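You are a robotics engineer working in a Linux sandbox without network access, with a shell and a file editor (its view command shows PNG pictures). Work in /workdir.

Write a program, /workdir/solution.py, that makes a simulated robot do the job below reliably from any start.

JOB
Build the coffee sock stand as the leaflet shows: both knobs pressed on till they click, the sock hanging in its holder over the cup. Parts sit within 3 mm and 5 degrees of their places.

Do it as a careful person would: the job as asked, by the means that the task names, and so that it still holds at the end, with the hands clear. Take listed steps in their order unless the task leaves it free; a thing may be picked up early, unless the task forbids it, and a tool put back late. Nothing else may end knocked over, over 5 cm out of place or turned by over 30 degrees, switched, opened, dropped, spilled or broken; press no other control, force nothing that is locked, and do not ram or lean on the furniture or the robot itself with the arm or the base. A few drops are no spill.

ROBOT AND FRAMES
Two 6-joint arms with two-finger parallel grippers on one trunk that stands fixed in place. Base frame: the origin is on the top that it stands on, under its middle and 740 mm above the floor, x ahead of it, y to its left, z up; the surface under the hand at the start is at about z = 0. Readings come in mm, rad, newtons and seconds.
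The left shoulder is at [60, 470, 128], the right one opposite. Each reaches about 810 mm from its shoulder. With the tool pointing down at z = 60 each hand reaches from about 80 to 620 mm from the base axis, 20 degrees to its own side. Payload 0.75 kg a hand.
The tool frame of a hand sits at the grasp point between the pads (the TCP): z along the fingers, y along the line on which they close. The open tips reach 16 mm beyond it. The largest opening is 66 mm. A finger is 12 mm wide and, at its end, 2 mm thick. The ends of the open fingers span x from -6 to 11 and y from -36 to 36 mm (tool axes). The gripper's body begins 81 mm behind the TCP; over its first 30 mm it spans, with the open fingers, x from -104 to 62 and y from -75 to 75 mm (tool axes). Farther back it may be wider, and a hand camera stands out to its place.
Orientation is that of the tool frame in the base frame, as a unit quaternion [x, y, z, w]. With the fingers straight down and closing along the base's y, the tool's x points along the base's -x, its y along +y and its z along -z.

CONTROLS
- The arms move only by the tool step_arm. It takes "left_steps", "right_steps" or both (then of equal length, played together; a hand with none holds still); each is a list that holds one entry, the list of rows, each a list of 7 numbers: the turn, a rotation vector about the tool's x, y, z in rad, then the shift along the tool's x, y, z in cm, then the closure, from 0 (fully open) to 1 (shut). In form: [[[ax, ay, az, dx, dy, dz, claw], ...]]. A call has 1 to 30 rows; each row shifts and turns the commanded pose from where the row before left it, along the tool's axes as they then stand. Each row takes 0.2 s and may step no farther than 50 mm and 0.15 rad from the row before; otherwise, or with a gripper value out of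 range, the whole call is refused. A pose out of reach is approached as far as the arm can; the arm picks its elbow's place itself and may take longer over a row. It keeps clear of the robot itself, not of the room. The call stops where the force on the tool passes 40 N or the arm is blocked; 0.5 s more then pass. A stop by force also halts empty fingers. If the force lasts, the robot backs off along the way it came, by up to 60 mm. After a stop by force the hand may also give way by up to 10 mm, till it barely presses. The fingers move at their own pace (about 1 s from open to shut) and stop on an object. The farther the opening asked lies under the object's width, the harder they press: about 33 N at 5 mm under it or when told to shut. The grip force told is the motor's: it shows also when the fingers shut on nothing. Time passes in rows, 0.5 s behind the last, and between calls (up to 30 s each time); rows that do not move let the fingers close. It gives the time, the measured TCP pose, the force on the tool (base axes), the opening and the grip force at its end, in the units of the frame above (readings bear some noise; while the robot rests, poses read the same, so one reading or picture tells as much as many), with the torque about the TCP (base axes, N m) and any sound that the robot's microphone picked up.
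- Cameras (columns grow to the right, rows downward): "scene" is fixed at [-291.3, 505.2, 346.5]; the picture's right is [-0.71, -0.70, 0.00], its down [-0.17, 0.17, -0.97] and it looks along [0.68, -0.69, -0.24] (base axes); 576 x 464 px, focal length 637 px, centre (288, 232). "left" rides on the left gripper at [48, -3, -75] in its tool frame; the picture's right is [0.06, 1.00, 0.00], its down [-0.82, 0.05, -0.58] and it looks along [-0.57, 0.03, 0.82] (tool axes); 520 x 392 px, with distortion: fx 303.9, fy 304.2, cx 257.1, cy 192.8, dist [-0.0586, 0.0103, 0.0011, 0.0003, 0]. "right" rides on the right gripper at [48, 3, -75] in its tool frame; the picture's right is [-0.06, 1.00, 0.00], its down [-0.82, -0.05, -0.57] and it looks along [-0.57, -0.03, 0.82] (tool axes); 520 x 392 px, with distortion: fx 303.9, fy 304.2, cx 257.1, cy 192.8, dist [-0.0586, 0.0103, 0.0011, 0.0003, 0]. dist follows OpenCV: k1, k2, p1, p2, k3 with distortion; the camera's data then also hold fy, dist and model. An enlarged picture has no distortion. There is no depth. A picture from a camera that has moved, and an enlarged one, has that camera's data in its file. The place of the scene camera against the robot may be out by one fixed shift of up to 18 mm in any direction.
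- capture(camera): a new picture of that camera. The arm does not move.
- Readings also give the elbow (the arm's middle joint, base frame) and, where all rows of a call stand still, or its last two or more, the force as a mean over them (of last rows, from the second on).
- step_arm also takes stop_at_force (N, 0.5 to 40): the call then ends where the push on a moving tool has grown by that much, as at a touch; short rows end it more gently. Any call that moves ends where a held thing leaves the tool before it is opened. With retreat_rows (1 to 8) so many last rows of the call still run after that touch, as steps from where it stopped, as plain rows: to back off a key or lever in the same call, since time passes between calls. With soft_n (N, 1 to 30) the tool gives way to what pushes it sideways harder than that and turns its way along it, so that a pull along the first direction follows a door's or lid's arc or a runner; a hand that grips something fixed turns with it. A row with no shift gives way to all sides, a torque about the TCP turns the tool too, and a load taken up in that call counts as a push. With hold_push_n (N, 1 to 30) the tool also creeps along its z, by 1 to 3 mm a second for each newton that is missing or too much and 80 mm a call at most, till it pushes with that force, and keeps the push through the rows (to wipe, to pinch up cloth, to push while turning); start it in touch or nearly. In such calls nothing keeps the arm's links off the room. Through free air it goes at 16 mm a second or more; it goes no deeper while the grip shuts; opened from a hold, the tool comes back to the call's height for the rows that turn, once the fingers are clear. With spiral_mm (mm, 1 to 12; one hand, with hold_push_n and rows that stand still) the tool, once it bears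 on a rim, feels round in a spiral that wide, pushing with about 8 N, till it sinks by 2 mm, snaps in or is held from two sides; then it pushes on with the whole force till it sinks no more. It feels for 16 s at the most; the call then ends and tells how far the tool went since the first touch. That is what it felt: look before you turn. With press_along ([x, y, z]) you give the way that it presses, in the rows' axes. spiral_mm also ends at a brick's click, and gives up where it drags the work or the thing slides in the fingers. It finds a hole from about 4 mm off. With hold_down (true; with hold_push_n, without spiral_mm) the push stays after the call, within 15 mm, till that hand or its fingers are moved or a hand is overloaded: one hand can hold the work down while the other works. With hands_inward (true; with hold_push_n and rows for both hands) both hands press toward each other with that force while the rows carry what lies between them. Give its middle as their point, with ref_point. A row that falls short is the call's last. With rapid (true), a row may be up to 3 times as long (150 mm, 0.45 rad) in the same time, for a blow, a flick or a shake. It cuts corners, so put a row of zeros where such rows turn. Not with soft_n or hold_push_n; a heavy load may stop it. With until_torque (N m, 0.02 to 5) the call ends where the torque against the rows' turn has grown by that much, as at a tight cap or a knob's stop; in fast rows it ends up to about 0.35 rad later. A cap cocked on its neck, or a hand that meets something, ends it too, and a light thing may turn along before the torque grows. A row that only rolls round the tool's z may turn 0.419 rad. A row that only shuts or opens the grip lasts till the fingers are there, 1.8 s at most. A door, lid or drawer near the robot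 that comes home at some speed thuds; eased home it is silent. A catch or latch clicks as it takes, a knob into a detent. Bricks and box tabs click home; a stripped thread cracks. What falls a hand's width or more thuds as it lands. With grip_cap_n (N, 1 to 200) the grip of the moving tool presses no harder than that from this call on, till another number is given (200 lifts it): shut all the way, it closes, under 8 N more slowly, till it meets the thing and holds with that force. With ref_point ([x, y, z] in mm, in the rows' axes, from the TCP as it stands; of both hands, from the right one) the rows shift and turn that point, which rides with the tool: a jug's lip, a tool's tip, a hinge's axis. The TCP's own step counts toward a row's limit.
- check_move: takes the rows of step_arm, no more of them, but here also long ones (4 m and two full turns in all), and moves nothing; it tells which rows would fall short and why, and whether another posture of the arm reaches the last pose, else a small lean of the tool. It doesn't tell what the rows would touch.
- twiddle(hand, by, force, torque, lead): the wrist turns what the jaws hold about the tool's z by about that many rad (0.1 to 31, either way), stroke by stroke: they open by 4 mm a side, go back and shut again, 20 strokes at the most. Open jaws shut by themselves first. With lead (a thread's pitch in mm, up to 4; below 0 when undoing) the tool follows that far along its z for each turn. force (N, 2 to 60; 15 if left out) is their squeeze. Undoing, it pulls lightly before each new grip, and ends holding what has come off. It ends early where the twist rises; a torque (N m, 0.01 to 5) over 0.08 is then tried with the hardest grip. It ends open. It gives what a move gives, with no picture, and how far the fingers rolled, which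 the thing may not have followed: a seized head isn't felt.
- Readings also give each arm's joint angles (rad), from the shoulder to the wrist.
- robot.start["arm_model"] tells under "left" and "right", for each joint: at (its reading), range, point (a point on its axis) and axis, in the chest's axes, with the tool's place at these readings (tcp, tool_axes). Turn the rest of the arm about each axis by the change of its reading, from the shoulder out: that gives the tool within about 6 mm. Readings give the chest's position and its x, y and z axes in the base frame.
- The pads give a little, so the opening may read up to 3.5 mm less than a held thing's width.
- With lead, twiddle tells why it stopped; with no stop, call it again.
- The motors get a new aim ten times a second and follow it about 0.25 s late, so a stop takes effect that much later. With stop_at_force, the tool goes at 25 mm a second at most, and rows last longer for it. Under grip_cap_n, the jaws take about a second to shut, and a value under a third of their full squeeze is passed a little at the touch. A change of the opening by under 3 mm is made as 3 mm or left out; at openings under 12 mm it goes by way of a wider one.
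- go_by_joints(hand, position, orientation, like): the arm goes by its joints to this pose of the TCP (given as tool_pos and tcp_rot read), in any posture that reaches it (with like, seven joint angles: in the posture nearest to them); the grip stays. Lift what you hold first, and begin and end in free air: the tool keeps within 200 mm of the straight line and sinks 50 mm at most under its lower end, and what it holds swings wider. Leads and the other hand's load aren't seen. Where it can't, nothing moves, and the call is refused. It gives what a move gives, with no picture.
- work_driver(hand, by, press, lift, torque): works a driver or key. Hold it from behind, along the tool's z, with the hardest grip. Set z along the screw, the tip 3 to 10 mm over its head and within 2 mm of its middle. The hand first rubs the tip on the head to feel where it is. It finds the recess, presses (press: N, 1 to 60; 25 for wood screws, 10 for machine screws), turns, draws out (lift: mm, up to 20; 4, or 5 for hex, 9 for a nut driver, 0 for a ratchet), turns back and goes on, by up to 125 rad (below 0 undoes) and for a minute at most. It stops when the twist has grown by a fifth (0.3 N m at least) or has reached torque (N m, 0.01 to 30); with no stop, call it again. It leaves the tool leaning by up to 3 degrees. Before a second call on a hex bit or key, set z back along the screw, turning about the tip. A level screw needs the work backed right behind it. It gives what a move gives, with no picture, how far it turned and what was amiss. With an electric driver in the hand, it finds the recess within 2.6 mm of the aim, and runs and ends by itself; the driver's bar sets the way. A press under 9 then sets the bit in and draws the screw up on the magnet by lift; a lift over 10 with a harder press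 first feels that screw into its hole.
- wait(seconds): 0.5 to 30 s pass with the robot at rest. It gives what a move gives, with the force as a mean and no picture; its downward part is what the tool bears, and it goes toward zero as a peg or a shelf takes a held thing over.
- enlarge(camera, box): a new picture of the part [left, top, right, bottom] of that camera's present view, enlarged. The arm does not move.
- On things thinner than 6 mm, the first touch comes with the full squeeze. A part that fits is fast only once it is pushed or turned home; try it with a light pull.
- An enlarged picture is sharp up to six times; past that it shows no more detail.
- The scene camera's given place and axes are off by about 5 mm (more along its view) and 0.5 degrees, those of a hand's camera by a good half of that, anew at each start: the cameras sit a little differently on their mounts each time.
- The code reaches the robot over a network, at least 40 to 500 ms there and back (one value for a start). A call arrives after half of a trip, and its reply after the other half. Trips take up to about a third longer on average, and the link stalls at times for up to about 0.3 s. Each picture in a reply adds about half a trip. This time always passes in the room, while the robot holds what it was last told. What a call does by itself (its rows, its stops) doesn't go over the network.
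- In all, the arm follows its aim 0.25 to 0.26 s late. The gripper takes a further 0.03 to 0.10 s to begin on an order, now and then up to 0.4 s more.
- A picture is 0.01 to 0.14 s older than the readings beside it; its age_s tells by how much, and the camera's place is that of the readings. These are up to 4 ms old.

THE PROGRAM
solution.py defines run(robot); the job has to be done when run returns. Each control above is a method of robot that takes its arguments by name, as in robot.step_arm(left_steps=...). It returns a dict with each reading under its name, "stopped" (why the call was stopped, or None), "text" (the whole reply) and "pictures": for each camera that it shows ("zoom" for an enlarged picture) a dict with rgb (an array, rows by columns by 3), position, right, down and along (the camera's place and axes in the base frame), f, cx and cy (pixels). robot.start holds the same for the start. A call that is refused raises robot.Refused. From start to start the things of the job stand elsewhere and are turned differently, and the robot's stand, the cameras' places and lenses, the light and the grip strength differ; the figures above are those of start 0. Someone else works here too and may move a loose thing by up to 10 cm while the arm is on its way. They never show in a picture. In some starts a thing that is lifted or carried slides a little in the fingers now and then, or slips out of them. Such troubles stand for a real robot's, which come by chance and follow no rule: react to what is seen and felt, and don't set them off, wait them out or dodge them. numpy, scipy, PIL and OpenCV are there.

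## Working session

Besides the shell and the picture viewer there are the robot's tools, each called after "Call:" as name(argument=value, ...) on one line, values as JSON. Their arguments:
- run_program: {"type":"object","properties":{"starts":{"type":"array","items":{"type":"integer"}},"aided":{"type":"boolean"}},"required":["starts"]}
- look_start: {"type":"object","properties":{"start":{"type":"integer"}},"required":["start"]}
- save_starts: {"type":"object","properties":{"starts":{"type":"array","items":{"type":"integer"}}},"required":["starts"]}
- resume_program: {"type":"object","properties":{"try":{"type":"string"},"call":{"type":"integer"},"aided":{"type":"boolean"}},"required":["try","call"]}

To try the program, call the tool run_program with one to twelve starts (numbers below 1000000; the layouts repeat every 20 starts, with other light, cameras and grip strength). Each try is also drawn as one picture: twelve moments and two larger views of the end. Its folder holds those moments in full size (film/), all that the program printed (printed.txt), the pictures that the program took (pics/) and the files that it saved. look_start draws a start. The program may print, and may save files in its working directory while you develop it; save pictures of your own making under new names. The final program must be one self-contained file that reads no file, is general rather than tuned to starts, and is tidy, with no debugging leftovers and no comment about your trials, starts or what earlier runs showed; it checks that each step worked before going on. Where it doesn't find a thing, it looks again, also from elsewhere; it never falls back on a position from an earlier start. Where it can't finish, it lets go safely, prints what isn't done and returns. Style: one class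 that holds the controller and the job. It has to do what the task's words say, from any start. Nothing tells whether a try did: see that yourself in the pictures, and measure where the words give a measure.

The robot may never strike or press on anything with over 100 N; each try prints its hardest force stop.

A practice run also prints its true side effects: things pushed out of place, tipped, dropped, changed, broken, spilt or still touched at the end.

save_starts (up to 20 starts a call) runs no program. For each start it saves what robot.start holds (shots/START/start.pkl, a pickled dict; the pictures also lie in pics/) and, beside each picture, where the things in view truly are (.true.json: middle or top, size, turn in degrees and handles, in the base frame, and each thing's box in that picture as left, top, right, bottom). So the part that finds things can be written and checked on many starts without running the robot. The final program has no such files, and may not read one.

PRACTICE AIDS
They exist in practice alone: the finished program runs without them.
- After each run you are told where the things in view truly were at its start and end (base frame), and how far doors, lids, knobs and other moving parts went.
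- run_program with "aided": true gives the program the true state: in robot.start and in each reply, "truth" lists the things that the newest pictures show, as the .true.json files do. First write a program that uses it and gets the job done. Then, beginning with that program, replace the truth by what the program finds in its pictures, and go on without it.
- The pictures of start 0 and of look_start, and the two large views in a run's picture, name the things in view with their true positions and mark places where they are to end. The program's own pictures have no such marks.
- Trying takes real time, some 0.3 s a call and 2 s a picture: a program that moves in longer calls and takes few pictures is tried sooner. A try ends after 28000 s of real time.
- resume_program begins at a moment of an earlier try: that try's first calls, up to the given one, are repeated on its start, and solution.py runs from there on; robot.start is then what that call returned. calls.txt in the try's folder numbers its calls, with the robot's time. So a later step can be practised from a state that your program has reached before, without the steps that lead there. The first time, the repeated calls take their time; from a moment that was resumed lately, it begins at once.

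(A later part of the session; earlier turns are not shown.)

View /workdir/runs/043_start4188/film.png

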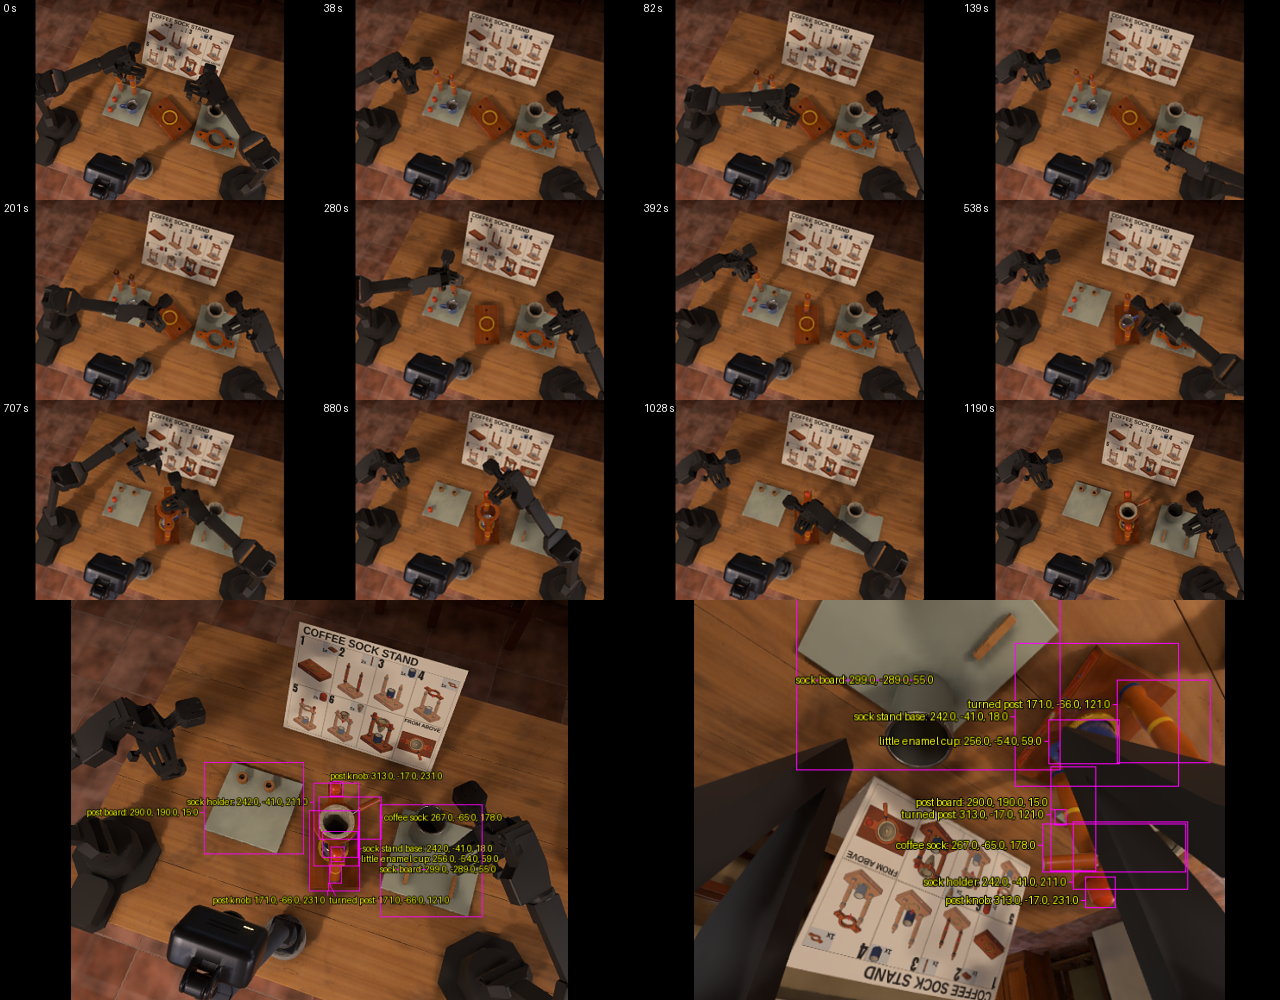

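```bash
cd /workdir/runs/043_start4188; cat printed.txt; head -5 calls.txt | cut -c1-300; grep -n -i "stop" calls.txt | cut -c1-300 | head -20; ls pics | wc -l
```

```text
Mishap: the right arm was stopped: stopped in row 2 (right hand): the force on the tool passed its limit at 40 N (the readings are from after the stop); the commanded pose is now the measured one
The stand is built.
1 1.8 s step_arm
2 1.9 s check_move
3 4.9 s step_arm
4 6.7 s step_arm
5 6.8 s check_move
374
```

```bash
cd /workdir/work; cat src/80_job.py
```

```text
    # ----- the job -----

    def place(self, seat):
        """Where a part is to rest: its place on the base, shifted as the parts that guide it are."""
        base = upright(self.base.pose) @ pose(yaw=0 if abs(wrap(yaw_of(self.base.pose) - WORK_TURN)) < 90 else 180)
        goal, guides = base @ seat.pose, [each for each in seat.on if each.name == seat.on[0].name and each.seat]
        for guide in guides:
            level = UP * (seat.pose[2, 3] - guide.seat.pose[2, 3])
            goal = shifted(goal, (carry(guide.pose, level) - carry(base @ guide.seat.pose, level)) / len(guides))
        return goal

    def misfit(self, thing, seat):
        """How far a thing is beside and over its place (mm), and how far it leans and is turned (degrees)."""
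        off = inverse(self.place(seat)) @ self.where(thing)
        spin = 0.0 if thing.spins == AROUND else abs(wrap(yaw_of(off), 360 / len(thing.spins)))
        middle = (thing.skin.min(0) + thing.skin.max(0)) * [0.5, 0.5, 0]
        beside = max(np.linalg.norm(off[:2, 3]), 0.8 * np.linalg.norm((carry(off, middle) - middle)[:2]))
        return Bag(beside=beside, over=np.max((carry(off, seat.keys) - seat.keys)[:, 2]), lean=tilt_of(off), spin=spin)

    def sits(self, thing, seat, leniency=1.0):
        misfit, leeway = self.misfit(thing, seat), 4.5 if seat.snug else 1.7
        return max(misfit.beside / leeway, misfit.over / 2.8, misfit.lean / 4, misfit.spin / 3) < leniency

    def zone(self, thing, seat, frames):
        """The points that matter of a part in these poses and of what it is to rest on."""
        points = np.vstack([carry(frame, thing.skin) for frame in frames] + [self.outline(each) for each in seat.on])
        return points[np.linalg.norm(points[:, None] - carry(self.place(seat), seat.keys), axis=2).min(1) < seat.zone]

    def inspect(self, thing, seat, leniency):
        """Measures a part against what it rests on, with each free hand's camera; true if it sits well."""
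        seen = False
        self.loosen(thing, 1, 1, 1, 2)
        for arm in self.free_arms(thing.pose[:3, 3]):
            self.park(self.other(arm))
            zone = self.zone(thing, seat, [thing.pose])
            if self.take_view(arm, zone, [thing, *seat.on], seat.distance, seat.dip + 10, self.bearing(arm, seat)):
                picture = self.picture(arm, around(zone, 10))
                seen |= [self.follow(arm, each, [picture]) for each in (*seat.on, thing)][-1]
        return seen and self.sits(thing, seat, leniency)

    def bearing(self, arm, seat):
        """From how far aside this hand is to look at a place: along the handle, if the part has one."""
        place = self.place(seat)
        return wrap(yaw_of(place) - heading(place[:3, 3] - arm.shoulder), 180) if seat.pose[0, 1] else 0.0

    def line_up(self, arm, seat, goal, zone):
        """Brings the load just over its place, with the other hand looking on from two sides."""
        thing, eye, zoom = arm.load, self.other(arm), around(zone, 10)
        view, bearing = (eye, zone, [thing, *seat.on], seat.distance, seat.dip), self.bearing(eye, seat)
        self.take_view(*view, -20 * np.sign(bearing), keep_off=35)
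        seen = any([self.watch(hand, seat.on, zoom) for hand in (eye, arm)])
        if not seen or not all(each is self.base or self.sits(each, each.seat, 2.5) for each in seat.on):
            self.stand_in_doubt = True
            raise RuntimeError(f"the place for the {thing.name} is not as it should be")
        self.glide(arm, goal(thing.entry + HOVER), 8)
        for hand in (arm, eye):
            self.watch(hand, [*seat.on, thing], zoom)
        if self.take_view(*view, bearing, keep_off=35, anew=True):
            self.watch(eye, [*seat.on, thing], zoom)
        self.feed(arm, goal(thing.entry), carry(thing.pose, seat.keys), -6, 6)

    def insert(self, arm, seat, goal, zone):
        """Lowers the load into its place, first just past the rim; true if it is seen to have gone in.
        Where the other hand loses sight of it, its own hand has to see it all the more clearly."""
        thing, eye, zoom = arm.load, self.other(arm), around(zone, 10)
        self.line_up(arm, seat, goal, zone)
        wariness = 0.14 if self.watch(eye, [thing], zoom) else 0.0

        def seen_below(height):
            self.loosen(thing, 0.3, 1.0, 0.3, 0.3)
            seen = self.watch(eye, [thing], zoom) or self.watch(arm, [thing], zoom, wariness)
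            return seen and self.misfit(thing, seat).over < height

        self.feed(arm, goal(thing.entry), carry(thing.pose, seat.keys), min(thing.entry - 0.5, 8), seat.push)
        if not seen_below(max(thing.entry - 3.5, 4)) or self.misfit(thing, seat).beside > 5.5:
            return False
        to_go = self.misfit(thing, seat).over - seat.loose
        if to_go < 4:
            return True
        if to_go > 8:
            self.glide(arm, goal(seat.loose + 1), 4)
        self.sink(arm, self.misfit(thing, seat).over - seat.loose + 1.5, 5)
        return seen_below(seat.loose + 6)

    def lift_off(self, arm, seat, goal):
        """Raises a load that has landed on a rim. It is straightened first, for cocked it would
        take the part beneath it along."""
        thing = arm.load
        self.relax(arm)
        for _ in range(3):
            misfit = self.misfit(thing, seat)
            if misfit.lean < 3 or misfit.beside > 8:
                break
            self.glide(arm, goal(misfit.over + 3), 4)
            self.look(arm, thing)
        self.glide(arm, shifted(self.tool(arm), (thing.entry + 25 - self.misfit(thing, seat).over) * UP), 8)

    def seat_load(self, arm, seat, spin):
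        """Puts the load into its place and lets it go; if it lands on a rim, lifts it and aims anew."""
        thing, eye = arm.load, self.other(arm)

        def over(height):
            return shifted(self.place(seat) @ pose(yaw=spin), height * UP)

        def goal(height):
            return over(height) @ inverse(thing.pose)

        self.travel(arm, goal(seat.rise))
        for _ in range(6):
            if not self.check_hold(arm):
                return self.put_back(arm)
            zone = self.zone(thing, seat, [over(0), over(thing.entry + HOVER)])
            if self.insert(arm, seat, goal, zone):
                break
            self.lift_off(arm, seat, goal)
        else:
            raise RuntimeError(f"the {thing.name} does not go into its place")
        self.let_go(arm, over(seat.loose))
        self.loosen(thing, 0.5, 2, 1, 1)
        self.watch(eye, seat.on, around(zone, 10))
        if self.watch(eye, [thing], around(zone, 10)) and seat.snug and not seat.loose and self.sits(thing, seat):
            thing.seat = seat

    def awaits_press(self, thing, seat):
        misfit = self.misfit(thing, seat)
        return seat.loose and misfit.beside < 4 and misfit.over < thing.entry - 2 and misfit.lean < 12

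    def pick_up(self, thing, seat):
        """Takes a part with a grasp that brings it to its place, or else sets it down better turned."""
        goals = [self.place(seat) @ pose(yaw=spin) for spin in thing.spins]
        plan = self.plan(thing, thing.pose, goals, seat.rise)
        first = self.stop_over(thing, goals, seat.rise) if plan.cost > 7 else Bag(total=np.inf)
        if first.total + 2 < plan.cost:
            self.take(first.arm, thing, first.hold)
            self.set_down(first.arm, first.goal)
        elif plan.cost < np.inf:
            self.take(plan.arm, thing, plan.hold)
        else:
            raise RuntimeError(f"no way to take the {thing.name} to its place")

    def bring(self, arm, seat):
        """Takes the load to its place, or puts it back if it no longer sits in the hand so that it gets there."""
        thing = arm.load
        tools = {spin: self.place(seat) @ pose(yaw=spin) @ inverse(thing.pose) for spin in thing.spins}
        cost, spin = min((min(effort(arm, tool, seat.rise), 99)
                          + min(self.risk(arm, thing, tool, seat.rise, thing.hold.opening), 15), spin)
                         for spin, tool in tools.items())
        if cost < 99:
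            self.seat_load(arm, seat, spin)
        else:
            self.put_back(arm)

    def install(self, thing, seat):
        """One try at bringing a part to its place, from wherever it is. A part with play is to sit
        well in the middle; only after many tries will the edge of what is allowed do."""
        leniency = 1.0 if seat.snug else np.interp(thing.tries, (4, 10), (1.0, ALLOWED))
        for arm in self.arms:
            if arm.load and arm.load is not thing:
                self.put_back(arm)
        if not thing.arm:
            self.locate(thing)
            if self.misfit(thing, seat).beside < 8 and self.inspect(thing, seat, leniency) and not seat.loose:
                thing.seat = seat
            elif not self.awaits_press(thing, seat):
                self.heard = ""
                self.pick_up(thing, seat)
        if thing.arm:
            self.bring(thing.arm, seat)
        if self.awaits_press(thing, seat):
            self.press_home(thing, seat)
        for arm in self.arms:
            self.park(arm)

    def board_gap(self, frame):
        """How far the base would be from the boards if it stood there."""
        points = carry(frame, self.base.skin) * [1, 1, 0] + UP * BOARD_TOP / 2
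        return min(distances(board.shape, board.pose, points).min() for board in self.boards)

    def set_base(self, base, seat):
        """One try at sliding the base between the boards, to where both hands reach all round it."""
        if base.arm:
            self.lower(base.arm, pose(self.where(base)[:3, 3] * [1, 1, 0], yaw=yaw_of(self.where(base))))
        self.locate(base)
        start = pose(base.pose[:3, 3] * [1, 1, 0], yaw=yaw_of(base.pose))
        yaw = yaw_of(start) + wrap(WORK_TURN - yaw_of(start), 180)
        goal = max((pose((WORK_AHEAD, y, 0), yaw=yaw) for y in range(-160, 161, 5)), key=self.board_gap)
        if np.abs(carry(start, base.skin) - carry(goal, base.skin)).max() < 18:
            base.seat = seat
            return
        vias = [start[:3, 3], *(goal[:3, 3] + (x, y, 0) for x in (0, -40, 40, 80, 120) for y in range(-30, 31, 10))]
        routes = [[start, pose(via, start[:3, :3]), pose(via, goal[:3, :3]), goal] for via in vias]

        def cost(route):
            frames = [frame for a, b in zip(route, route[1:]) for frame in line(a, b, 20.0)]
            return sum(0.5 + max(0.0, 12 - self.board_gap(frame)) ** 2 / 20 for frame in frames)

        route = min(routes, key=cost)
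        plan = self.plan(base, base.pose, [goal], base.lift)
        if plan.cost == np.inf:
            raise RuntimeError("no way to move the base")
        self.take(plan.arm, base, plan.hold)
        for last, stop in zip(route, route[1:]):
            if not np.allclose(last, stop):
                self.glide(plan.arm, shifted(stop, base.lift * UP) @ plan.hold.pose, 12)
                self.loosen(base, 2, 2, 2, 6)
                self.check_hold(plan.arm)
        self.lower(plan.arm, goal)

    def check_stand(self):
        """Finds the base anew, and sees whether the parts on it are still in their places."""
        parts = [thing for thing, _ in self.steps[1:] if thing.seat]
        before = self.place(self.steps[0][1])
        self.loosen(self.base, 3, 0.5, 0.3, 2)
        self.locate(self.base)
        move = self.place(self.steps[0][1]) @ inverse(before)
        for thing in parts:
            self.suppose(thing, move @ thing.pose, slack=3, height=1, lean=1, spin=3)
        covered = {id(each) for thing in parts for each in thing.seat.on}
        for thing in parts:
            if id(thing) not in covered and not thing.seat.loose and not self.inspect(thing, thing.seat, ALLOWED):
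                thing.seat = None
        if not parts:
            self.base.seat = None
        self.stand_in_doubt = False

    def leaflet(self):
        """The leaflet's steps: each part with its place on the base and what it rests on."""
        def seat(place, on, rise, zone, keys=((0, 0, 0),), yaw=0.0, **special):
            usual = dict(push=8.0, snug=True, loose=0.0, distance=220.0, dip=35.0)
            return Bag(pose=pose(place, yaw=yaw), on=on, rise=rise, zone=zone, keys=np.array(keys, float),
                       **{**usual, **special})

        top, ends = BASE_TOP + POST_SHOULDER, (SPAN, -SPAN)
        return [(self.base, seat((0, 0, 0), [], 0, 0)),
                *((post, seat((x, 0, BASE_TOP), [self.base], 43, 70, [(0, 0, -TENON)]))
                  for post, x in zip(self.posts, ends)),
                (self.cup, seat((0, 0, BASE_TOP), [self.base], 31, 85, yaw=HANDLE_TURN, push=4.5, snug=False, dip=50)),
                (self.holder, seat((0, 0, top), self.posts, 50, 52, [(x, 0, 0) for x in ends], distance=250, dip=38)),
                *((knob, seat((x, 0, top + HOLDER_THICK), [post, self.holder], 38, 52, loose=2.0, distance=190, dip=24))
                  for knob, post, x in zip(self.knobs, self.posts, ends)),
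                (self.sock, seat((0, 0, top + HOLDER_THICK), [self.holder], 122, 105, yaw=HANDLE_TURN,
                                 push=4.0, snug=False, distance=250))]

    def attempt(self, step, *details):
        """Runs a step; true if it went without a mishap. After one, the arms are brought to order."""
        try:
            step(*details)
            return True
        except (RuntimeError, ValueError, self.robot.Refused) as trouble:
            print(f"Mishap: {trouble}")
            if step != self.recover:
                self.attempt(self.recover)
            return False

    def build(self):
        """Works through the leaflet, always at the first step that is not done, and checks the whole at the end."""
        for arm in self.arms:
            self.attempt(self.stand_back, arm)
        if not any(self.attempt(self.survey) for _ in range(3)):
            return
        self.steps = self.leaflet()
        while left := [(thing, seat) for thing, seat in self.steps if not thing.seat]:
            thing, seat = left[0]
            thing.tries += 1
            if thing.tries > 14:
                return
            if self.stand_in_doubt:
                self.attempt(self.check_stand)
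            else:
                self.attempt(self.set_base if thing is self.base else self.install, thing, seat)
            if all(thing.seat for thing, _ in self.steps):
                self.attempt(self.check_stand)

    def finish(self):
        """Puts down whatever is still held, brings the hands clear, and tells how the job stands."""
        for arm in self.arms:
            for _ in range(2):
                if arm.load:
                    self.attempt(self.put_back, arm)
            for step in (self.lower, self.let_go):
                if arm.load:
                    self.attempt(step, arm, arm.load.home)
        for arm in self.arms:
            self.attempt(self.park, arm)
        undone = [thing.name for thing in self.things if not thing.carries and not thing.seat]
        print("Not done: " + ", ".join(undone) + " not in place." if undone else "The stand is built.")


def run(robot):
    builder = StandBuilder(robot)
    builder.build()
    builder.finish()
```

```bash
cd /workdir/runs/043_start4188; awk '$2>780 && $2<1060' calls.txt | grep -v check_move | awk '{printf "%s:%s:%s  ", $1,$2,substr($4,1,4)} END{print ""}'; ls pics | head -5; ls film; cd /workdir/work; grep -n "def press_home" -A48 src/70_hands.py; cat pg.py
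```

```text
520:784.7:step  522:791.4:step  523:791.5:capt  525:794.5:step  526:794.6:enla  527:795.1:enla  528:796.6:step  529:796.7:enla  530:797.0:enla  532:802.1:step  533:802.2:enla  534:803.7:step  535:805.1:step  536:805.2:enla  537:806.3:step  538:807.7:step  539:809.1:step  540:810.2:step  541:811.2:step  542:812.2:step  543:813.2:step  544:814.2:step  545:815.6:step  546:816.5:step  547:818.0:step  548:819.5:step  549:820.9:step  550:821.0:enla  551:822.3:step  552:824.5:step  553:825.7:step  554:826.9:step  555:828.1:step  556:830.1:step  557:830.2:enla  558:830.4:enla  560:834.2:step  562:838.3:step  563:840.9:step  564:841.0:enla  565:843.3:step  566:843.4:enla  567:844.5:step  568:845.5:step  569:846.9:step  570:847.9:step  571:848.9:step  572:850.3:step  573:851.6:step  574:852.8:step  575:854.0:step  576:855.2:step  577:856.4:step  578:857.6:step  579:859.0:step  580:860.2:step  581:861.5:step  582:862.5:step  583:863.7:step  584:866.1:step  585:868.5:step  586:869.7:step  587:870.9:step  589:874.6:step  590:877.0:step  592:880.1:step  593:880.2:enla  595:882.4:step  596:882.5:enla  598:885.5:step  599:887.9:step  601:891.2:step  602:891.3:enla  604:894.9:step  606:898.6:step  607:901.2:step  608:901.3:enla  609:903.6:step  610:903.7:enla  611:904.8:step  612:906.2:step  613:907.5:step  614:909.0:step  615:910.1:step  616:911.4:step  617:912.5:step  618:913.7:step  619:914.9:step  620:916.2:step  621:918.7:step  622:920.9:step  624:924.6:step  626:927.1:step  627:927.2:enla  628:929.9:step  630:936.6:step  631:937.5:step  632:937.5:enla  633:939.0:step  634:939.1:enla  635:940.2:step  636:942.0:step  637:943.0:step  638:944.0:step  639:946.4:step  640:947.6:step  641:949.2:step  642:949.3:capt  644:956.6:step  645:958.2:step  646:958.3:capt  647:960.9:step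  649:963.8:step  650:963.9:enla  651:964.2:enla  652:965.5:step  653:965.6:enla  654:966.1:enla  656:970.8:step  657:971.0:enla  658:971.3:enla  659:972.4:step  660:973.8:step  661:975.2:step  662:976.2:step  663:977.6:step  664:978.6:step  665:979.6:step  666:980.7:step  667:982.1:step  668:983.1:step  669:984.2:step  670:985.6:step  671:987.0:step  672:987.1:enla  673:988.4:step  674:990.6:step  675:991.8:step  676:993.0:step  677:994.2:step  678:995.4:step  679:997.4:step  680:997.5:enla  681:997.7:enla  683:1002.1:step  685:1006.7:step  686:1009.3:step  687:1009.4:enla  688:1011.9:step  689:1012.0:enla  690:1013.0:step  691:1014.4:step  692:1015.8:step  693:1017.2:step  694:1018.6:step  695:1020.0:step  696:1021.2:step  697:1022.5:step  698:1023.7:step  699:1024.8:step  700:1026.1:step  701:1027.3:step  702:1028.5:step  703:1029.7:step  704:1030.8:step  705:1033.2:step  706:1035.5:step  708:1038.8:step  709:1042.2:step  711:1044.4:step  712:1044.5:enla  713:1047.6:step  715:1051.5:step  716:1051.7:enla  717:1053.5:step  718:1053.6:enla  719:1055.2:step  720:1057.0:step  721:1057.9:step  
000_left.json
000_left.png
000_right.json
000_right.png
000_scene.json
00_0s.png
01_38s.png
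02_82s.png
03_139s.png
04_201s.png
05_280s.png
06_392s.png
07_538s.png
08_707s.png
09_880s.png
10_1028s.png
11_1190s.png
180:    def press_home(self, knob, seat):
181-        """Presses on a knob that sits loose on its pin, with a finger tip on each side of its crown.
182-        The hand stands as steeply as the arm allows, or the tips would slide off."""
183-        def tool(arm, dip, height):
184-            top = carry(knob.pose, (KNOB_CROWN + height) * UP)
185-            return pose(top, tool_axes(heading(top - arm.shoulder), dip)) @ pose((-3, 0, -16))
186-
187-        arm, dip = next(((arm, dip) for dip in range(86, 60, -2) for arm in self.free_arms(knob.pose[:3, 3])
188-                         if joint_room(arm, arm_angles(arm, tool(arm, dip, 12))) > 0.28), (None, 0))
189-        if not arm:
190-            raise RuntimeError("no way to press the knob")
191-        self.park(self.other(arm))
192-        self.travel(arm, tool(arm, dip - 8, 32))
193-        self.set_width(arm, 13)
194-        if not self.look(arm, knob):
195-            raise RuntimeError("the knob is no longer where it was")
196-        self.glide(arm, tool(arm, dip, 12), 6)
197-        self.look(arm, knob)
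198-        self.feed(arm, tool(arm, dip, 2), [(0, 0, 16)], 1, 5)
199-        try:
200-            self.press(arm, tool(arm, dip, -9)[2, 3])
201-        finally:
202-            if self.clicked():
203-                knob.seat = seat
204-                self.suppose(knob, self.place(seat), slack=1, spin=1)
205-            self.relax(arm)
206-            self.set_width(arm, knob.grasps[0].opening)
207-            self.glide(arm, tool(arm, dip - 8, 32), 8)
208-        if not knob.seat:
209-            raise RuntimeError("the knob did not click")
210-
211-    def clicked(self):
212-        return "snap" in self.heard or "click" in self.heard
213-
214-    def check_load(self, arm):
215-        """After a slip: lets go of a load that has fallen, or that hangs over a place for it,
216-        and measures one that the fingers have caught in mid-air."""
217-        thing, frame = arm.load, upright(self.where(arm.load))
218-        places = [thing.home, *(self.place(seat) for each, seat in self.steps[1:] if each is thing)]
219-        heights = [place[2, 3] for place in places if np.linalg.norm((place - frame)[:2, 3]) < 10]
220-        if arm.width < 2.5:
221-            heights.append(np.nan_to_num(self.level(thing, frame)) + thing.rest.pose[2, 3])
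222-        if heights:
223-            self.let_go(arm, shifted(frame, (heights[0] - frame[2, 3]) * UP))
224-            self.loosen(thing, 5, 2, 1, 10)
225-        else:
226-            self.loosen(thing, 3, 15, 6, 6)
227-            self.check_hold(arm)
228-
"""python pg.py RUN FROM TO [COLS] [SCALE]: montage of the program's own pictures"""
import sys,glob
from PIL import Image,ImageDraw
run=glob.glob('/workdir/runs/%s*'%sys.argv[1])[0]; a,b=map(int,sys.argv[2:4]); c=int(sys.argv[4]) if len(sys.argv)>4 else 4; s=float(sys.argv[5]) if len(sys.argv)>5 else .65
fs=sorted((int(f.split('/')[-1].split('_')[0]),f) for f in glob.glob(run+'/pics/*.png')); fs=[f for n,f in fs if a<=n<=b]
w,h=int(520*s),int(392*s); g=Image.new('RGB',(w*c,h*((len(fs)+c-1)//c)))
for i,f in enumerate(fs):
    im=Image.open(f).convert('RGB').resize((w,h),Image.LANCZOS); ImageDraw.Draw(im).text((3,3),f.split('/')[-1][:-4],fill=(255,255,0)); g.paste(im,(w*(i%c),h*(i//c)))
g.save('g.png'); print(len(fs))
```

```bash
cd /workdir/work; grep -n "def press(" -A32 src/*.py | cut -d- -f3- ; grep -n "def feed(" -A48 src/*.py | cut -d- -f3-; ls ../runs/043_start4188/pics | grep png | tr '\n' ' ' | cut -c1-3500; awk '$4=="enlarge"||$4=="capture"{n++; if($1>=545&&$1<=650) printf "%s->%d ", $1,n}' ../runs/043_start4188/calls.txt
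```

```text
src/70_hands.py:169:    def press(self, arm, lowest):
        """Pushes straight down, harder and harder, till there is a click or the tool slides too low."""
        joints, start = chain(arm, self.angles(arm)), arm.aim
        levers = twists(joints.axes, joints.points, joints.tool[:3, 3])[5]
        for force in range(4, 60, 3):
            height = self.tool(arm)[2, 3]
            spent = (joints.tool[2, 3] - height) / np.sum(levers ** 2 / STIFFNESS)
            if self.clicked() or height < lowest or force - spent > 35:
                break
            self.send(arm, list(np.linspace(arm.aim, start - force * levers / STIFFNESS, 4)[1:]))

    def press_home(self, knob, seat):
        """Presses on a knob that sits loose on its pin, with a finger tip on each side of its crown.
        The hand stands as steeply as the arm allows, or the tips would slide off."""
        def tool(arm, dip, height):
            top = carry(knob.pose, (KNOB_CROWN + height) * UP)
            return pose(top, tool_axes(heading(top - arm.shoulder), dip)) @ pose((-3, 0, -16))

        arm, dip = next(((arm, dip) for dip in range(86, 60, -2) for arm in self.free_arms(knob.pose[:3, 3])
                         if joint_room(arm, arm_angles(arm, tool(arm, dip, 12))) > 0.28), (None, 0))
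        if not arm:
            raise RuntimeError("no way to press the knob")
        self.park(self.other(arm))
        self.travel(arm, tool(arm, dip - 8, 32))
        self.set_width(arm, 13)
        if not self.look(arm, knob):
            raise RuntimeError("the knob is no longer where it was")
        self.glide(arm, tool(arm, dip, 12), 6)
        self.look(arm, knob)
        self.feed(arm, tool(arm, dip, 2), [(0, 0, 16)], 1, 5)
        try:
            self.press(arm, tool(arm, dip, -9)[2, 3])
        finally:
src/50_core.py:333:    def feed(self, arm, goal, points, depth, spare):
        """Lowers these points of the tool through their places at the goal and so much deeper.
        Till they are there, they are lined up after each step, for the joints wander."""
        def height():
            return np.mean(carry(self.tool(arm), points) - carry(goal, points), 0)[2]

        def guide():
            if height() > -1:
                self.settle(arm, goal, 1.1, points, hover=max(height(), 0.5))

        self.sink(arm, height() + depth, spare, guide)

    def relax(self, arm):
        """Takes back whatever push the arm has built up."""
        lead = np.clip(arm.aim - arm.read, -FRICTION, FRICTION)
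        arm.side = lead / FRICTION
        self.send(arm, list(np.linspace(arm.aim, arm.read + lead, 4)[1:]))

    def set_width(self, arm, width):
        closure = float(np.clip(1 - width / OPEN_WIDTH, 0, 1))
        if closure != arm.closure:
            arm.closure = closure
            self.send(arm, [arm.aim] * 7)

    def gaps(self, arm, path, width=None, load=None, but=()):
        """The least gaps of the arm, with a load (thing, pose in the hand), to the floors,
        to what stands on them, and to the arm's own foot."""
        points = skin(PALM + fingers(arm.width if width is None else width))
        margins = np.clip(0.1 * (5 - points[:, 2]), 0, 8)
        if load:
            points = np.vstack([points, carry(load[1], load[0].skin)])
            margins, but = np.concatenate([margins, np.zeros(len(load[0].skin))]), [*but, load[0]]
        postures = [chain(arm, angles) for angles in path]
        hand = np.vstack([carry(joints.tool, points) for joints in postures])
        swept = np.vstack([hand, *map(link_middles, postures)])
        margins = np.concatenate([np.tile(margins, len(path)), np.tile(LINK_RADII, len(path))])
        return np.array([*(min(np.min(distances(shape, frame, swept) - margins) for shape, frame in bodies)
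                           for bodies in (self.floors(), self.bodies([arm, *but]))),
                         distances(ARM_FOOT, pose(arm.shoulder * [1, 1, 0]), hand).min()])

    def travel(self, arm, goal):
        """Takes the tool to a pose by a way that keeps clear of everything."""
        load = (arm.load, arm.load.pose) if arm.load else None
        start, end = self.angles(arm), arm_angles(arm, goal)
        needed = np.minimum([21, 21, 12], self.gaps(arm, [start, end], load=load)) - 1
        clear = (sweep(arm, stops, 25.0, eased=True) for share in (1.0, 0.5) for stops in ways(arm, start, end)
                 if np.all(self.gaps(arm, sweep(arm, stops, 20.0), load=load) >= np.minimum(needed, share * needed)))
        for path in islice(clear, 5 if joint_room(arm, end) > -0.09 else 0):
            if self.reaches(arm, path):
000_left.png 000_right.png 000_scene.png 011_left.png 012_zoom.png 018_right.png 024_left.png 027_left.png 028_zoom.png 029_zoom.png 033_left.png 034_zoom.png 036_zoom.png 037_zoom.png 038_zoom.png 039_zoom.png 046_right.png 050_right.png 057_left.png 061_left.png 068_right.png 069_zoom.png 073_right.png 080_left.png 084_left.png 090_right.png 091_zoom.png 095_right.png 102_left.png 105_left.png 111_right.png 112_zoom.png 114_zoom.png 117_right.png 121_right.png 126_left.png 130_left.png 135_zoom.png 140_right.png 142_right.png 150_right.png 153_right.png 155_right.png 157_right.png 177_zoom.png 182_zoom.png 187_zoom.png 189_zoom.png 198_left.png 201_left.png 204_zoom.png 206_zoom.png 207_zoom.png 211_zoom.png 215_zoom.png 231_zoom.png 234_left.png 237_zoom.png 239_zoom.png 240_zoom.png 244_zoom.png 246_zoom.png 253_zoom.png 258_zoom.png 265_zoom.png 266_zoom.png 275_zoom.png 279_zoom.png 281_zoom.png 290_left.png 293_left.png 296_zoom.png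 298_zoom.png 299_zoom.png 302_zoom.png 308_zoom.png 313_zoom.png 317_zoom.png 324_zoom.png 325_zoom.png 334_zoom.png 340_zoom.png 342_zoom.png 350_zoom.png 354_zoom.png 358_zoom.png 359_left.png 361_left.png 362_zoom.png 365_zoom.png 373_zoom.png 380_zoom.png 389_zoom.png 390_zoom.png 397_zoom.png 401_zoom.png 407_zoom.png 414_zoom.png 416_zoom.png 425_right.png 428_right.png 431_zoom.png 432_right.png 434_right.png 435_zoom.png 438_zoom.png 451_zoom.png 457_zoom.png 466_zoom.png 467_zoom.png 476_zoom.png 479_zoom.png 484_zoom.png 490_zoom.png 494_zoom.png 496_zoom.png 503_right.png 507_right.png 510_zoom.png 512_zoom.png 513_zoom.png 517_zoom.png 522_zoom.png 526_zoom.png 534_zoom.png 541_zoom.png 542_zoom.png 550_zoom.png 554_zoom.png 556_zoom.png 563_left.png 564_left.png 568_zoom.png 574_left.png 577_zoom.png 578_zoom.png 580_zoom.png 581_zoom.png 584_zoom.png 587_zoom.png 601_zoom.png 608_zoom.png 609_zoom.png 616_zoom.png 618_zoom.png 646_zoom.png 649_zoom.png 655_zoom.png 661_zoom.png 663_zoom.png 681_zoom.png 686_zoom.png 688_zoom.png 696_left.png 700_left.png 704_zoom.png 705_zoom.png 707_zoom.png 708_zoom.png 711_zoom.png 712_zoom.png 727_zoom.png 735_zoom.png 736_zoom.png 742_zoom.png 744_zoom.png 768_zoom.png 772_zoom.png 774_zoom.png 782_right.png 785_right.png 789_zoom.png 790_zoom.png 792_right.png 793_zoom.png 798_zoom.png 805_zoom.png 811_zoom.png 812_zoom.png 820_zoom.png 823_zoom.png 828_zoom.png 834_zoom.png 837_zoom.png 842_zoom.png 847_zoom.png 852_zoom.png 
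550->138 557->139 558->140 564->141 566->142 593->143 596->144 602->145 608->146 610->147 627->148 632->149 634->150 642->151 646->152 650->153 
```

```bash
cd /workdir/work; python pg.py 043_start4188 601 700 4 0.62; sed -n 1,400p src/50_core.py | grep -n "def send" -A40
```

```text
15
241:    def send(self, arm, aims):
242-        """Runs the arm through these aims for its joints."""
243-        for first in range(0, len(aims), 30):
244-            part, before = aims[first:first + 30], arm.read
245-            rows = rows_through([chain(arm, aim).tool for aim in (arm.aim, *part)], arm.closure)
246-            self.note(self.robot.step_arm(**{f"{arm.name}_steps": [rows]}))
247-            self.shake(arm, 0.02 + 2 * np.linalg.norm(arm.read - before))
248-            arm.aim = part[-1]
249-            if self.reply["stopped"] or "out of reach" in self.reply["text"] or np.abs(arm.aim - arm.read).max() > 0.4:
250-                arm.aim, arm.side = arm.read.copy(), np.zeros(6)
251-                raise RuntimeError(f"the {arm.name} arm was stopped: {self.reply['stopped'] or 'it fell short'}")
252-
253-    def reaches(self, arm, path):
254-        """Whether the robot would follow this path of true joint angles to its end."""
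255-        aims = np.array(path[::-1 - len(path) // 30][::-1]) + arm.aim - self.angles(arm)
256-        rows = rows_through([chain(arm, aim).tool for aim in (arm.aim, *aims)], arm.closure)
257-        return "short" not in self.robot.check_move(**{f"{arm.name}_steps": [rows]})["text"]
258-
259-    def steer(self, arm, path):
260-        """Follows a path of true joint angles, each joint's aim leading by its friction."""
261-        aims, aim, last = [], arm.aim, self.angles(arm)
262-        for angles in path:
263-            side = np.clip(arm.side + (angles - last) / 0.0015, -1, 1)
264-            aim = aim + angles - last + FRICTION * (side - arm.side)
265-            aims.append(aim)
266-            last, arm.side = angles, side
267-        self.send(arm, aims + aims[-1:])
268-
269-    def glide(self, arm, goal, pace=15.0):
270-        """Moves the tool on a straight line, by about pace mm a row."""
271-        path = [arm_angles(arm, frame) for frame in line(self.tool(arm), goal, pace)]
272-        if min(joint_room(arm, angles) for angles in path) < -0.09:
273-            raise RuntimeError(f"the {arm.name} hand does not reach there")
274-        self.steer(arm, path)
275-
276-    def settle(self, arm, goal, within, points=((0, 0, 0),), hover=0.0):
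277-        """Brings these points of the tool to their places at the goal, by as few joints as will do,
278-        for each one sticks and slips. With hover, the tool stays about so far above, lined up for
279-        its shoulder alone to lower it. True if that is met within so many mm."""
280-        for _ in range(10):
281-            now, lever = self.angles(arm), self.lever(arm)
```

View /workdir/work/g.png

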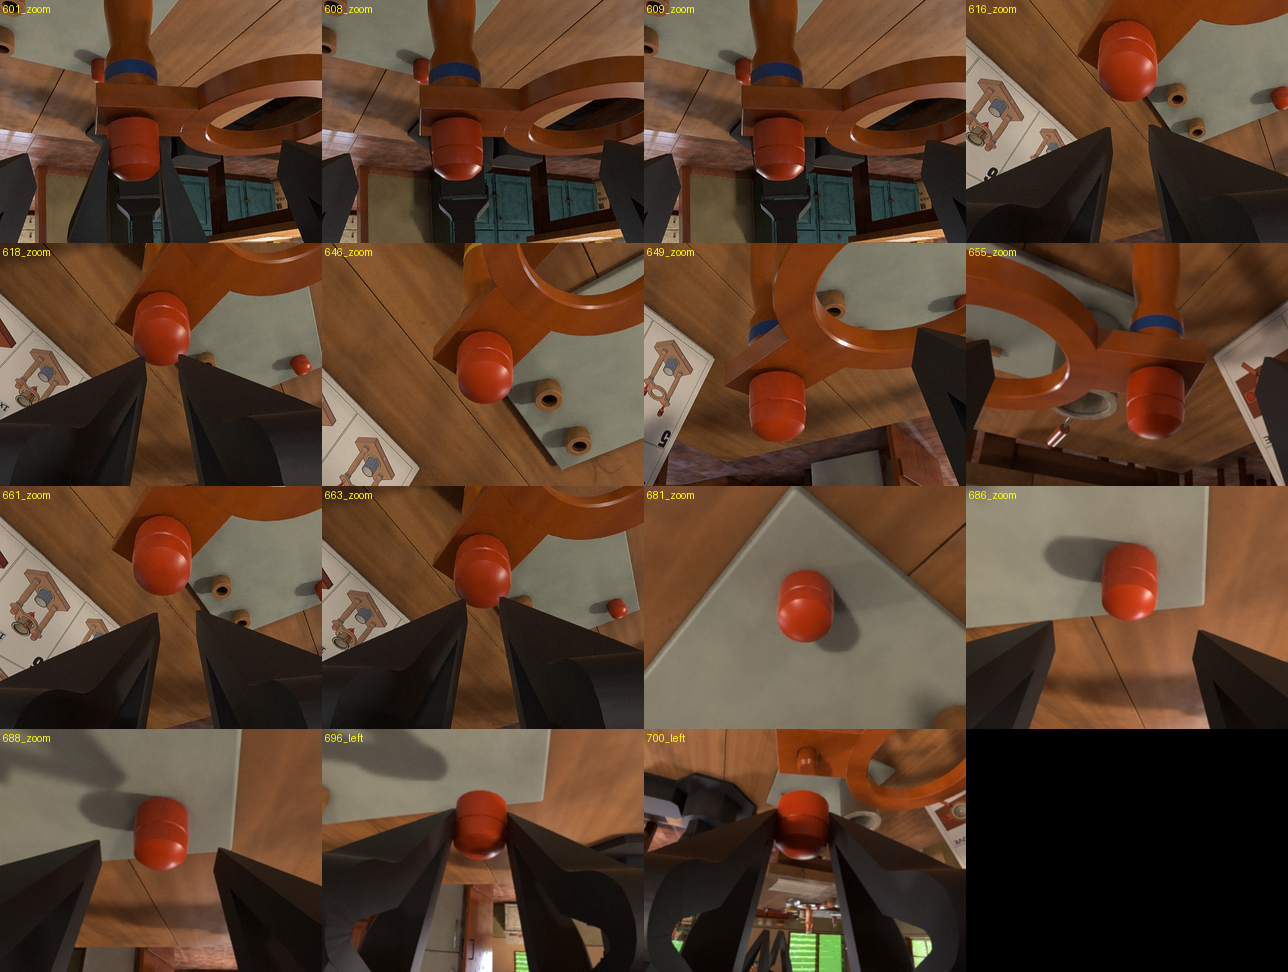

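```bash
cd /workdir; cmp solution.py runs/043_start4188/solution.py && echo same; grep -n "^class \|^import\|^from\|print(\|open(\|truth\|\.save\|imwrite\|pickle\|np.load\|sleep" solution.py; echo ---; grep -n -i "trial\|debug\|TODO\|earlier\|start [0-9]\|practice" solution.py; echo ---; head -30 solution.py; grep -n "#" solution.py | cut -c1-150 | head -70
```

```text
same
8:from itertools import combinations, islice, product
9:from types import SimpleNamespace as Bag
11:import cv2
12:import numpy as np
13:from scipy.linalg import block_diag
14:from scipy.spatial.transform import Rotation
886:class StandBuilder:
1928:            print(f"Mishap: {trouble}")
1964:        print("Not done: " + ", ".join(undone) + " not in place." if undone else "The stand is built.")
---
1328:            if (any(np.abs(points - earlier).max() < 25 for earlier in tested) or self.twin_at(arm, thing, frame)
1448:        failures = sum(np.abs((tool - earlier) * [50, 50, 50, 1]).max() < 20 for earlier in thing.takes)
---
"""Builds the coffee sock stand in the leaflet's order: base, posts, cup, holder, knobs, sock.

Parts are found and measured by fitting their shapes to the edges in the hand cameras' pictures.
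While one hand sets a part in, the other looks on. Each step is checked by sight, and each knob
by its click; what has not worked is tried again from wherever the part then is.
"""

from itertools import combinations, islice, product
from types import SimpleNamespace as Bag

import cv2
import numpy as np
from scipy.linalg import block_diag
from scipy.spatial.transform import Rotation

# ---------------------------------------------------------------------------
# Poses: 4 x 4 matrices, in mm
# ---------------------------------------------------------------------------

UP = np.array([0.0, 0.0, 1.0])


def unit(v):
    return v / np.maximum(np.linalg.norm(v, axis=-1, keepdims=True), 1e-12)


def turn(vector):
    return cv2.Rodrigues(np.asarray(vector, float))[0]


16:# ---------------------------------------------------------------------------
17:# Poses: 4 x 4 matrices, in mm
18:# ---------------------------------------------------------------------------
100:# ---------------------------------------------------------------------------
101:# Shapes: unions of turned profiles and drilled blocks, with a paint on each face
102:# ---------------------------------------------------------------------------
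273:# The kit. Each part's origin is in the middle of the face that it rests on when built in.
274:SPAN = 75.0             # from the middle of the base or the holder to a hole
282:HANDLE_TURN = -65.0     # how the leaflet turns both handles from the line of the posts
318:# What the parts come on, and the room.
332:# The gripper, in tool axes.
370:# paint: the one to search for; proof: the share of its edges that a picture has to bear out;
371:# lift: how far it has to rise to come free; entry: how far over its place it has to be lined up;
372:# spins: the turns after which it looks the same.
415:# ---------------------------------------------------------------------------
416:# Pictures
417:# ---------------------------------------------------------------------------
419:# Each paint's redness, blueness, range of brightness, and the spreads of the first two.
716:# ---------------------------------------------------------------------------
717:# The arms. Angles: waist, shoulder, elbow, forearm roll, wrist pitch, hand roll
718:# ---------------------------------------------------------------------------
721:JOINTS = [0, 1, 3, 4, 5, 6]     # the entries of the robot's joint lists that are in use
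722:STAND_OFF = 60.0                # from where a hand goes straight for a thing, mm
736:    arm.low[[2, 4]] = 0.2, 0.3      # neither the elbow nor the wrist is to straighten
866:# ---------------------------------------------------------------------------
867:# The controller and the job
868:# ---------------------------------------------------------------------------
870:FRICTION = np.array([2.0, 9.0, 5.0, 3.0, 3.0, 4.0]) / 1000     # half of each joint's dead band, rad
871:STIFFNESS = np.array([43.0, 265.0, 227.0, 10.4, 37.0, 10.4]) * 1000     # N mm per rad
872:JERK = np.array([0.9, 3.0, 1.5, 1.5, 1.5, 2.0]) / 1000         # how far off a joint stops, rad
874:HOVER = 15.0                            # how far over the rim of its place a part is first lined up, mm
875:WORK_AHEAD, WORK_TURN = 235.0, 19.0     # where the base is easiest to build on: mm, degrees
876:ALLOWED = 1.65                          # how many times the misfit aimed at is 3 mm and 5 degrees
877:OFFSET = np.radians([0.8, 0.8, 0.8, 3.0, 1.5, 3.0])            # how far off a joint may read
878:WOBBLE = np.radians([0.08, 0.12, 0.12, 0.35, 0.25, 0.35])      # and how much that changes as it moves
880:# What is allowed for, step by step, when a held or a resting thing is not where it was:
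881:# mm across and up, degrees of lean and spin.
914:    # ----- what is known -----
1028:    # ----- looking -----
1097:    # ----- moving -----
1284:    # ----- finding -----
1441:    # ----- taking and setting down -----
1679:    # ----- the job -----
```

View /workdir/runs/043_start4137/film.png

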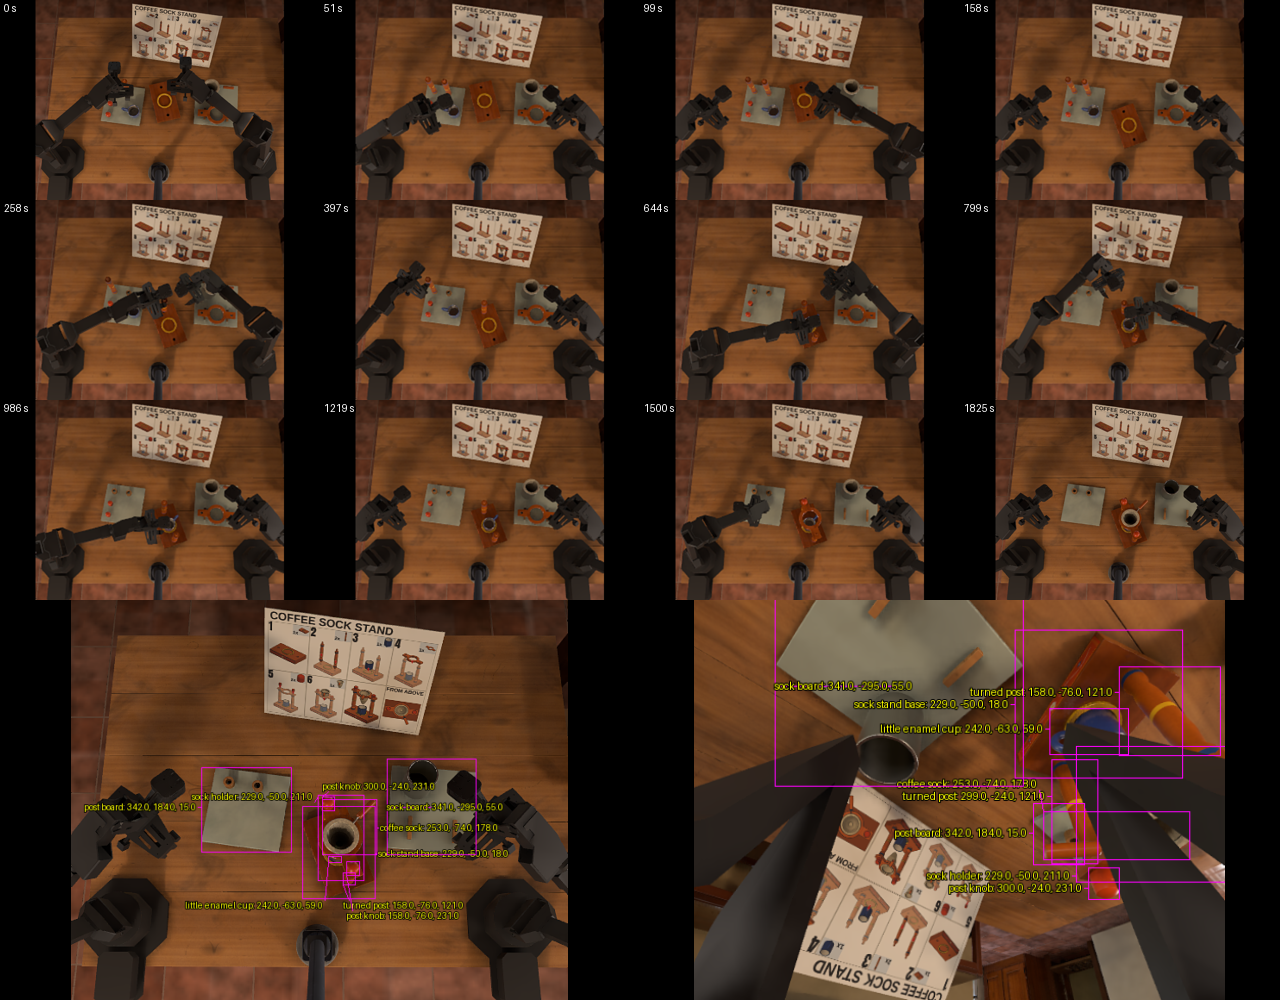

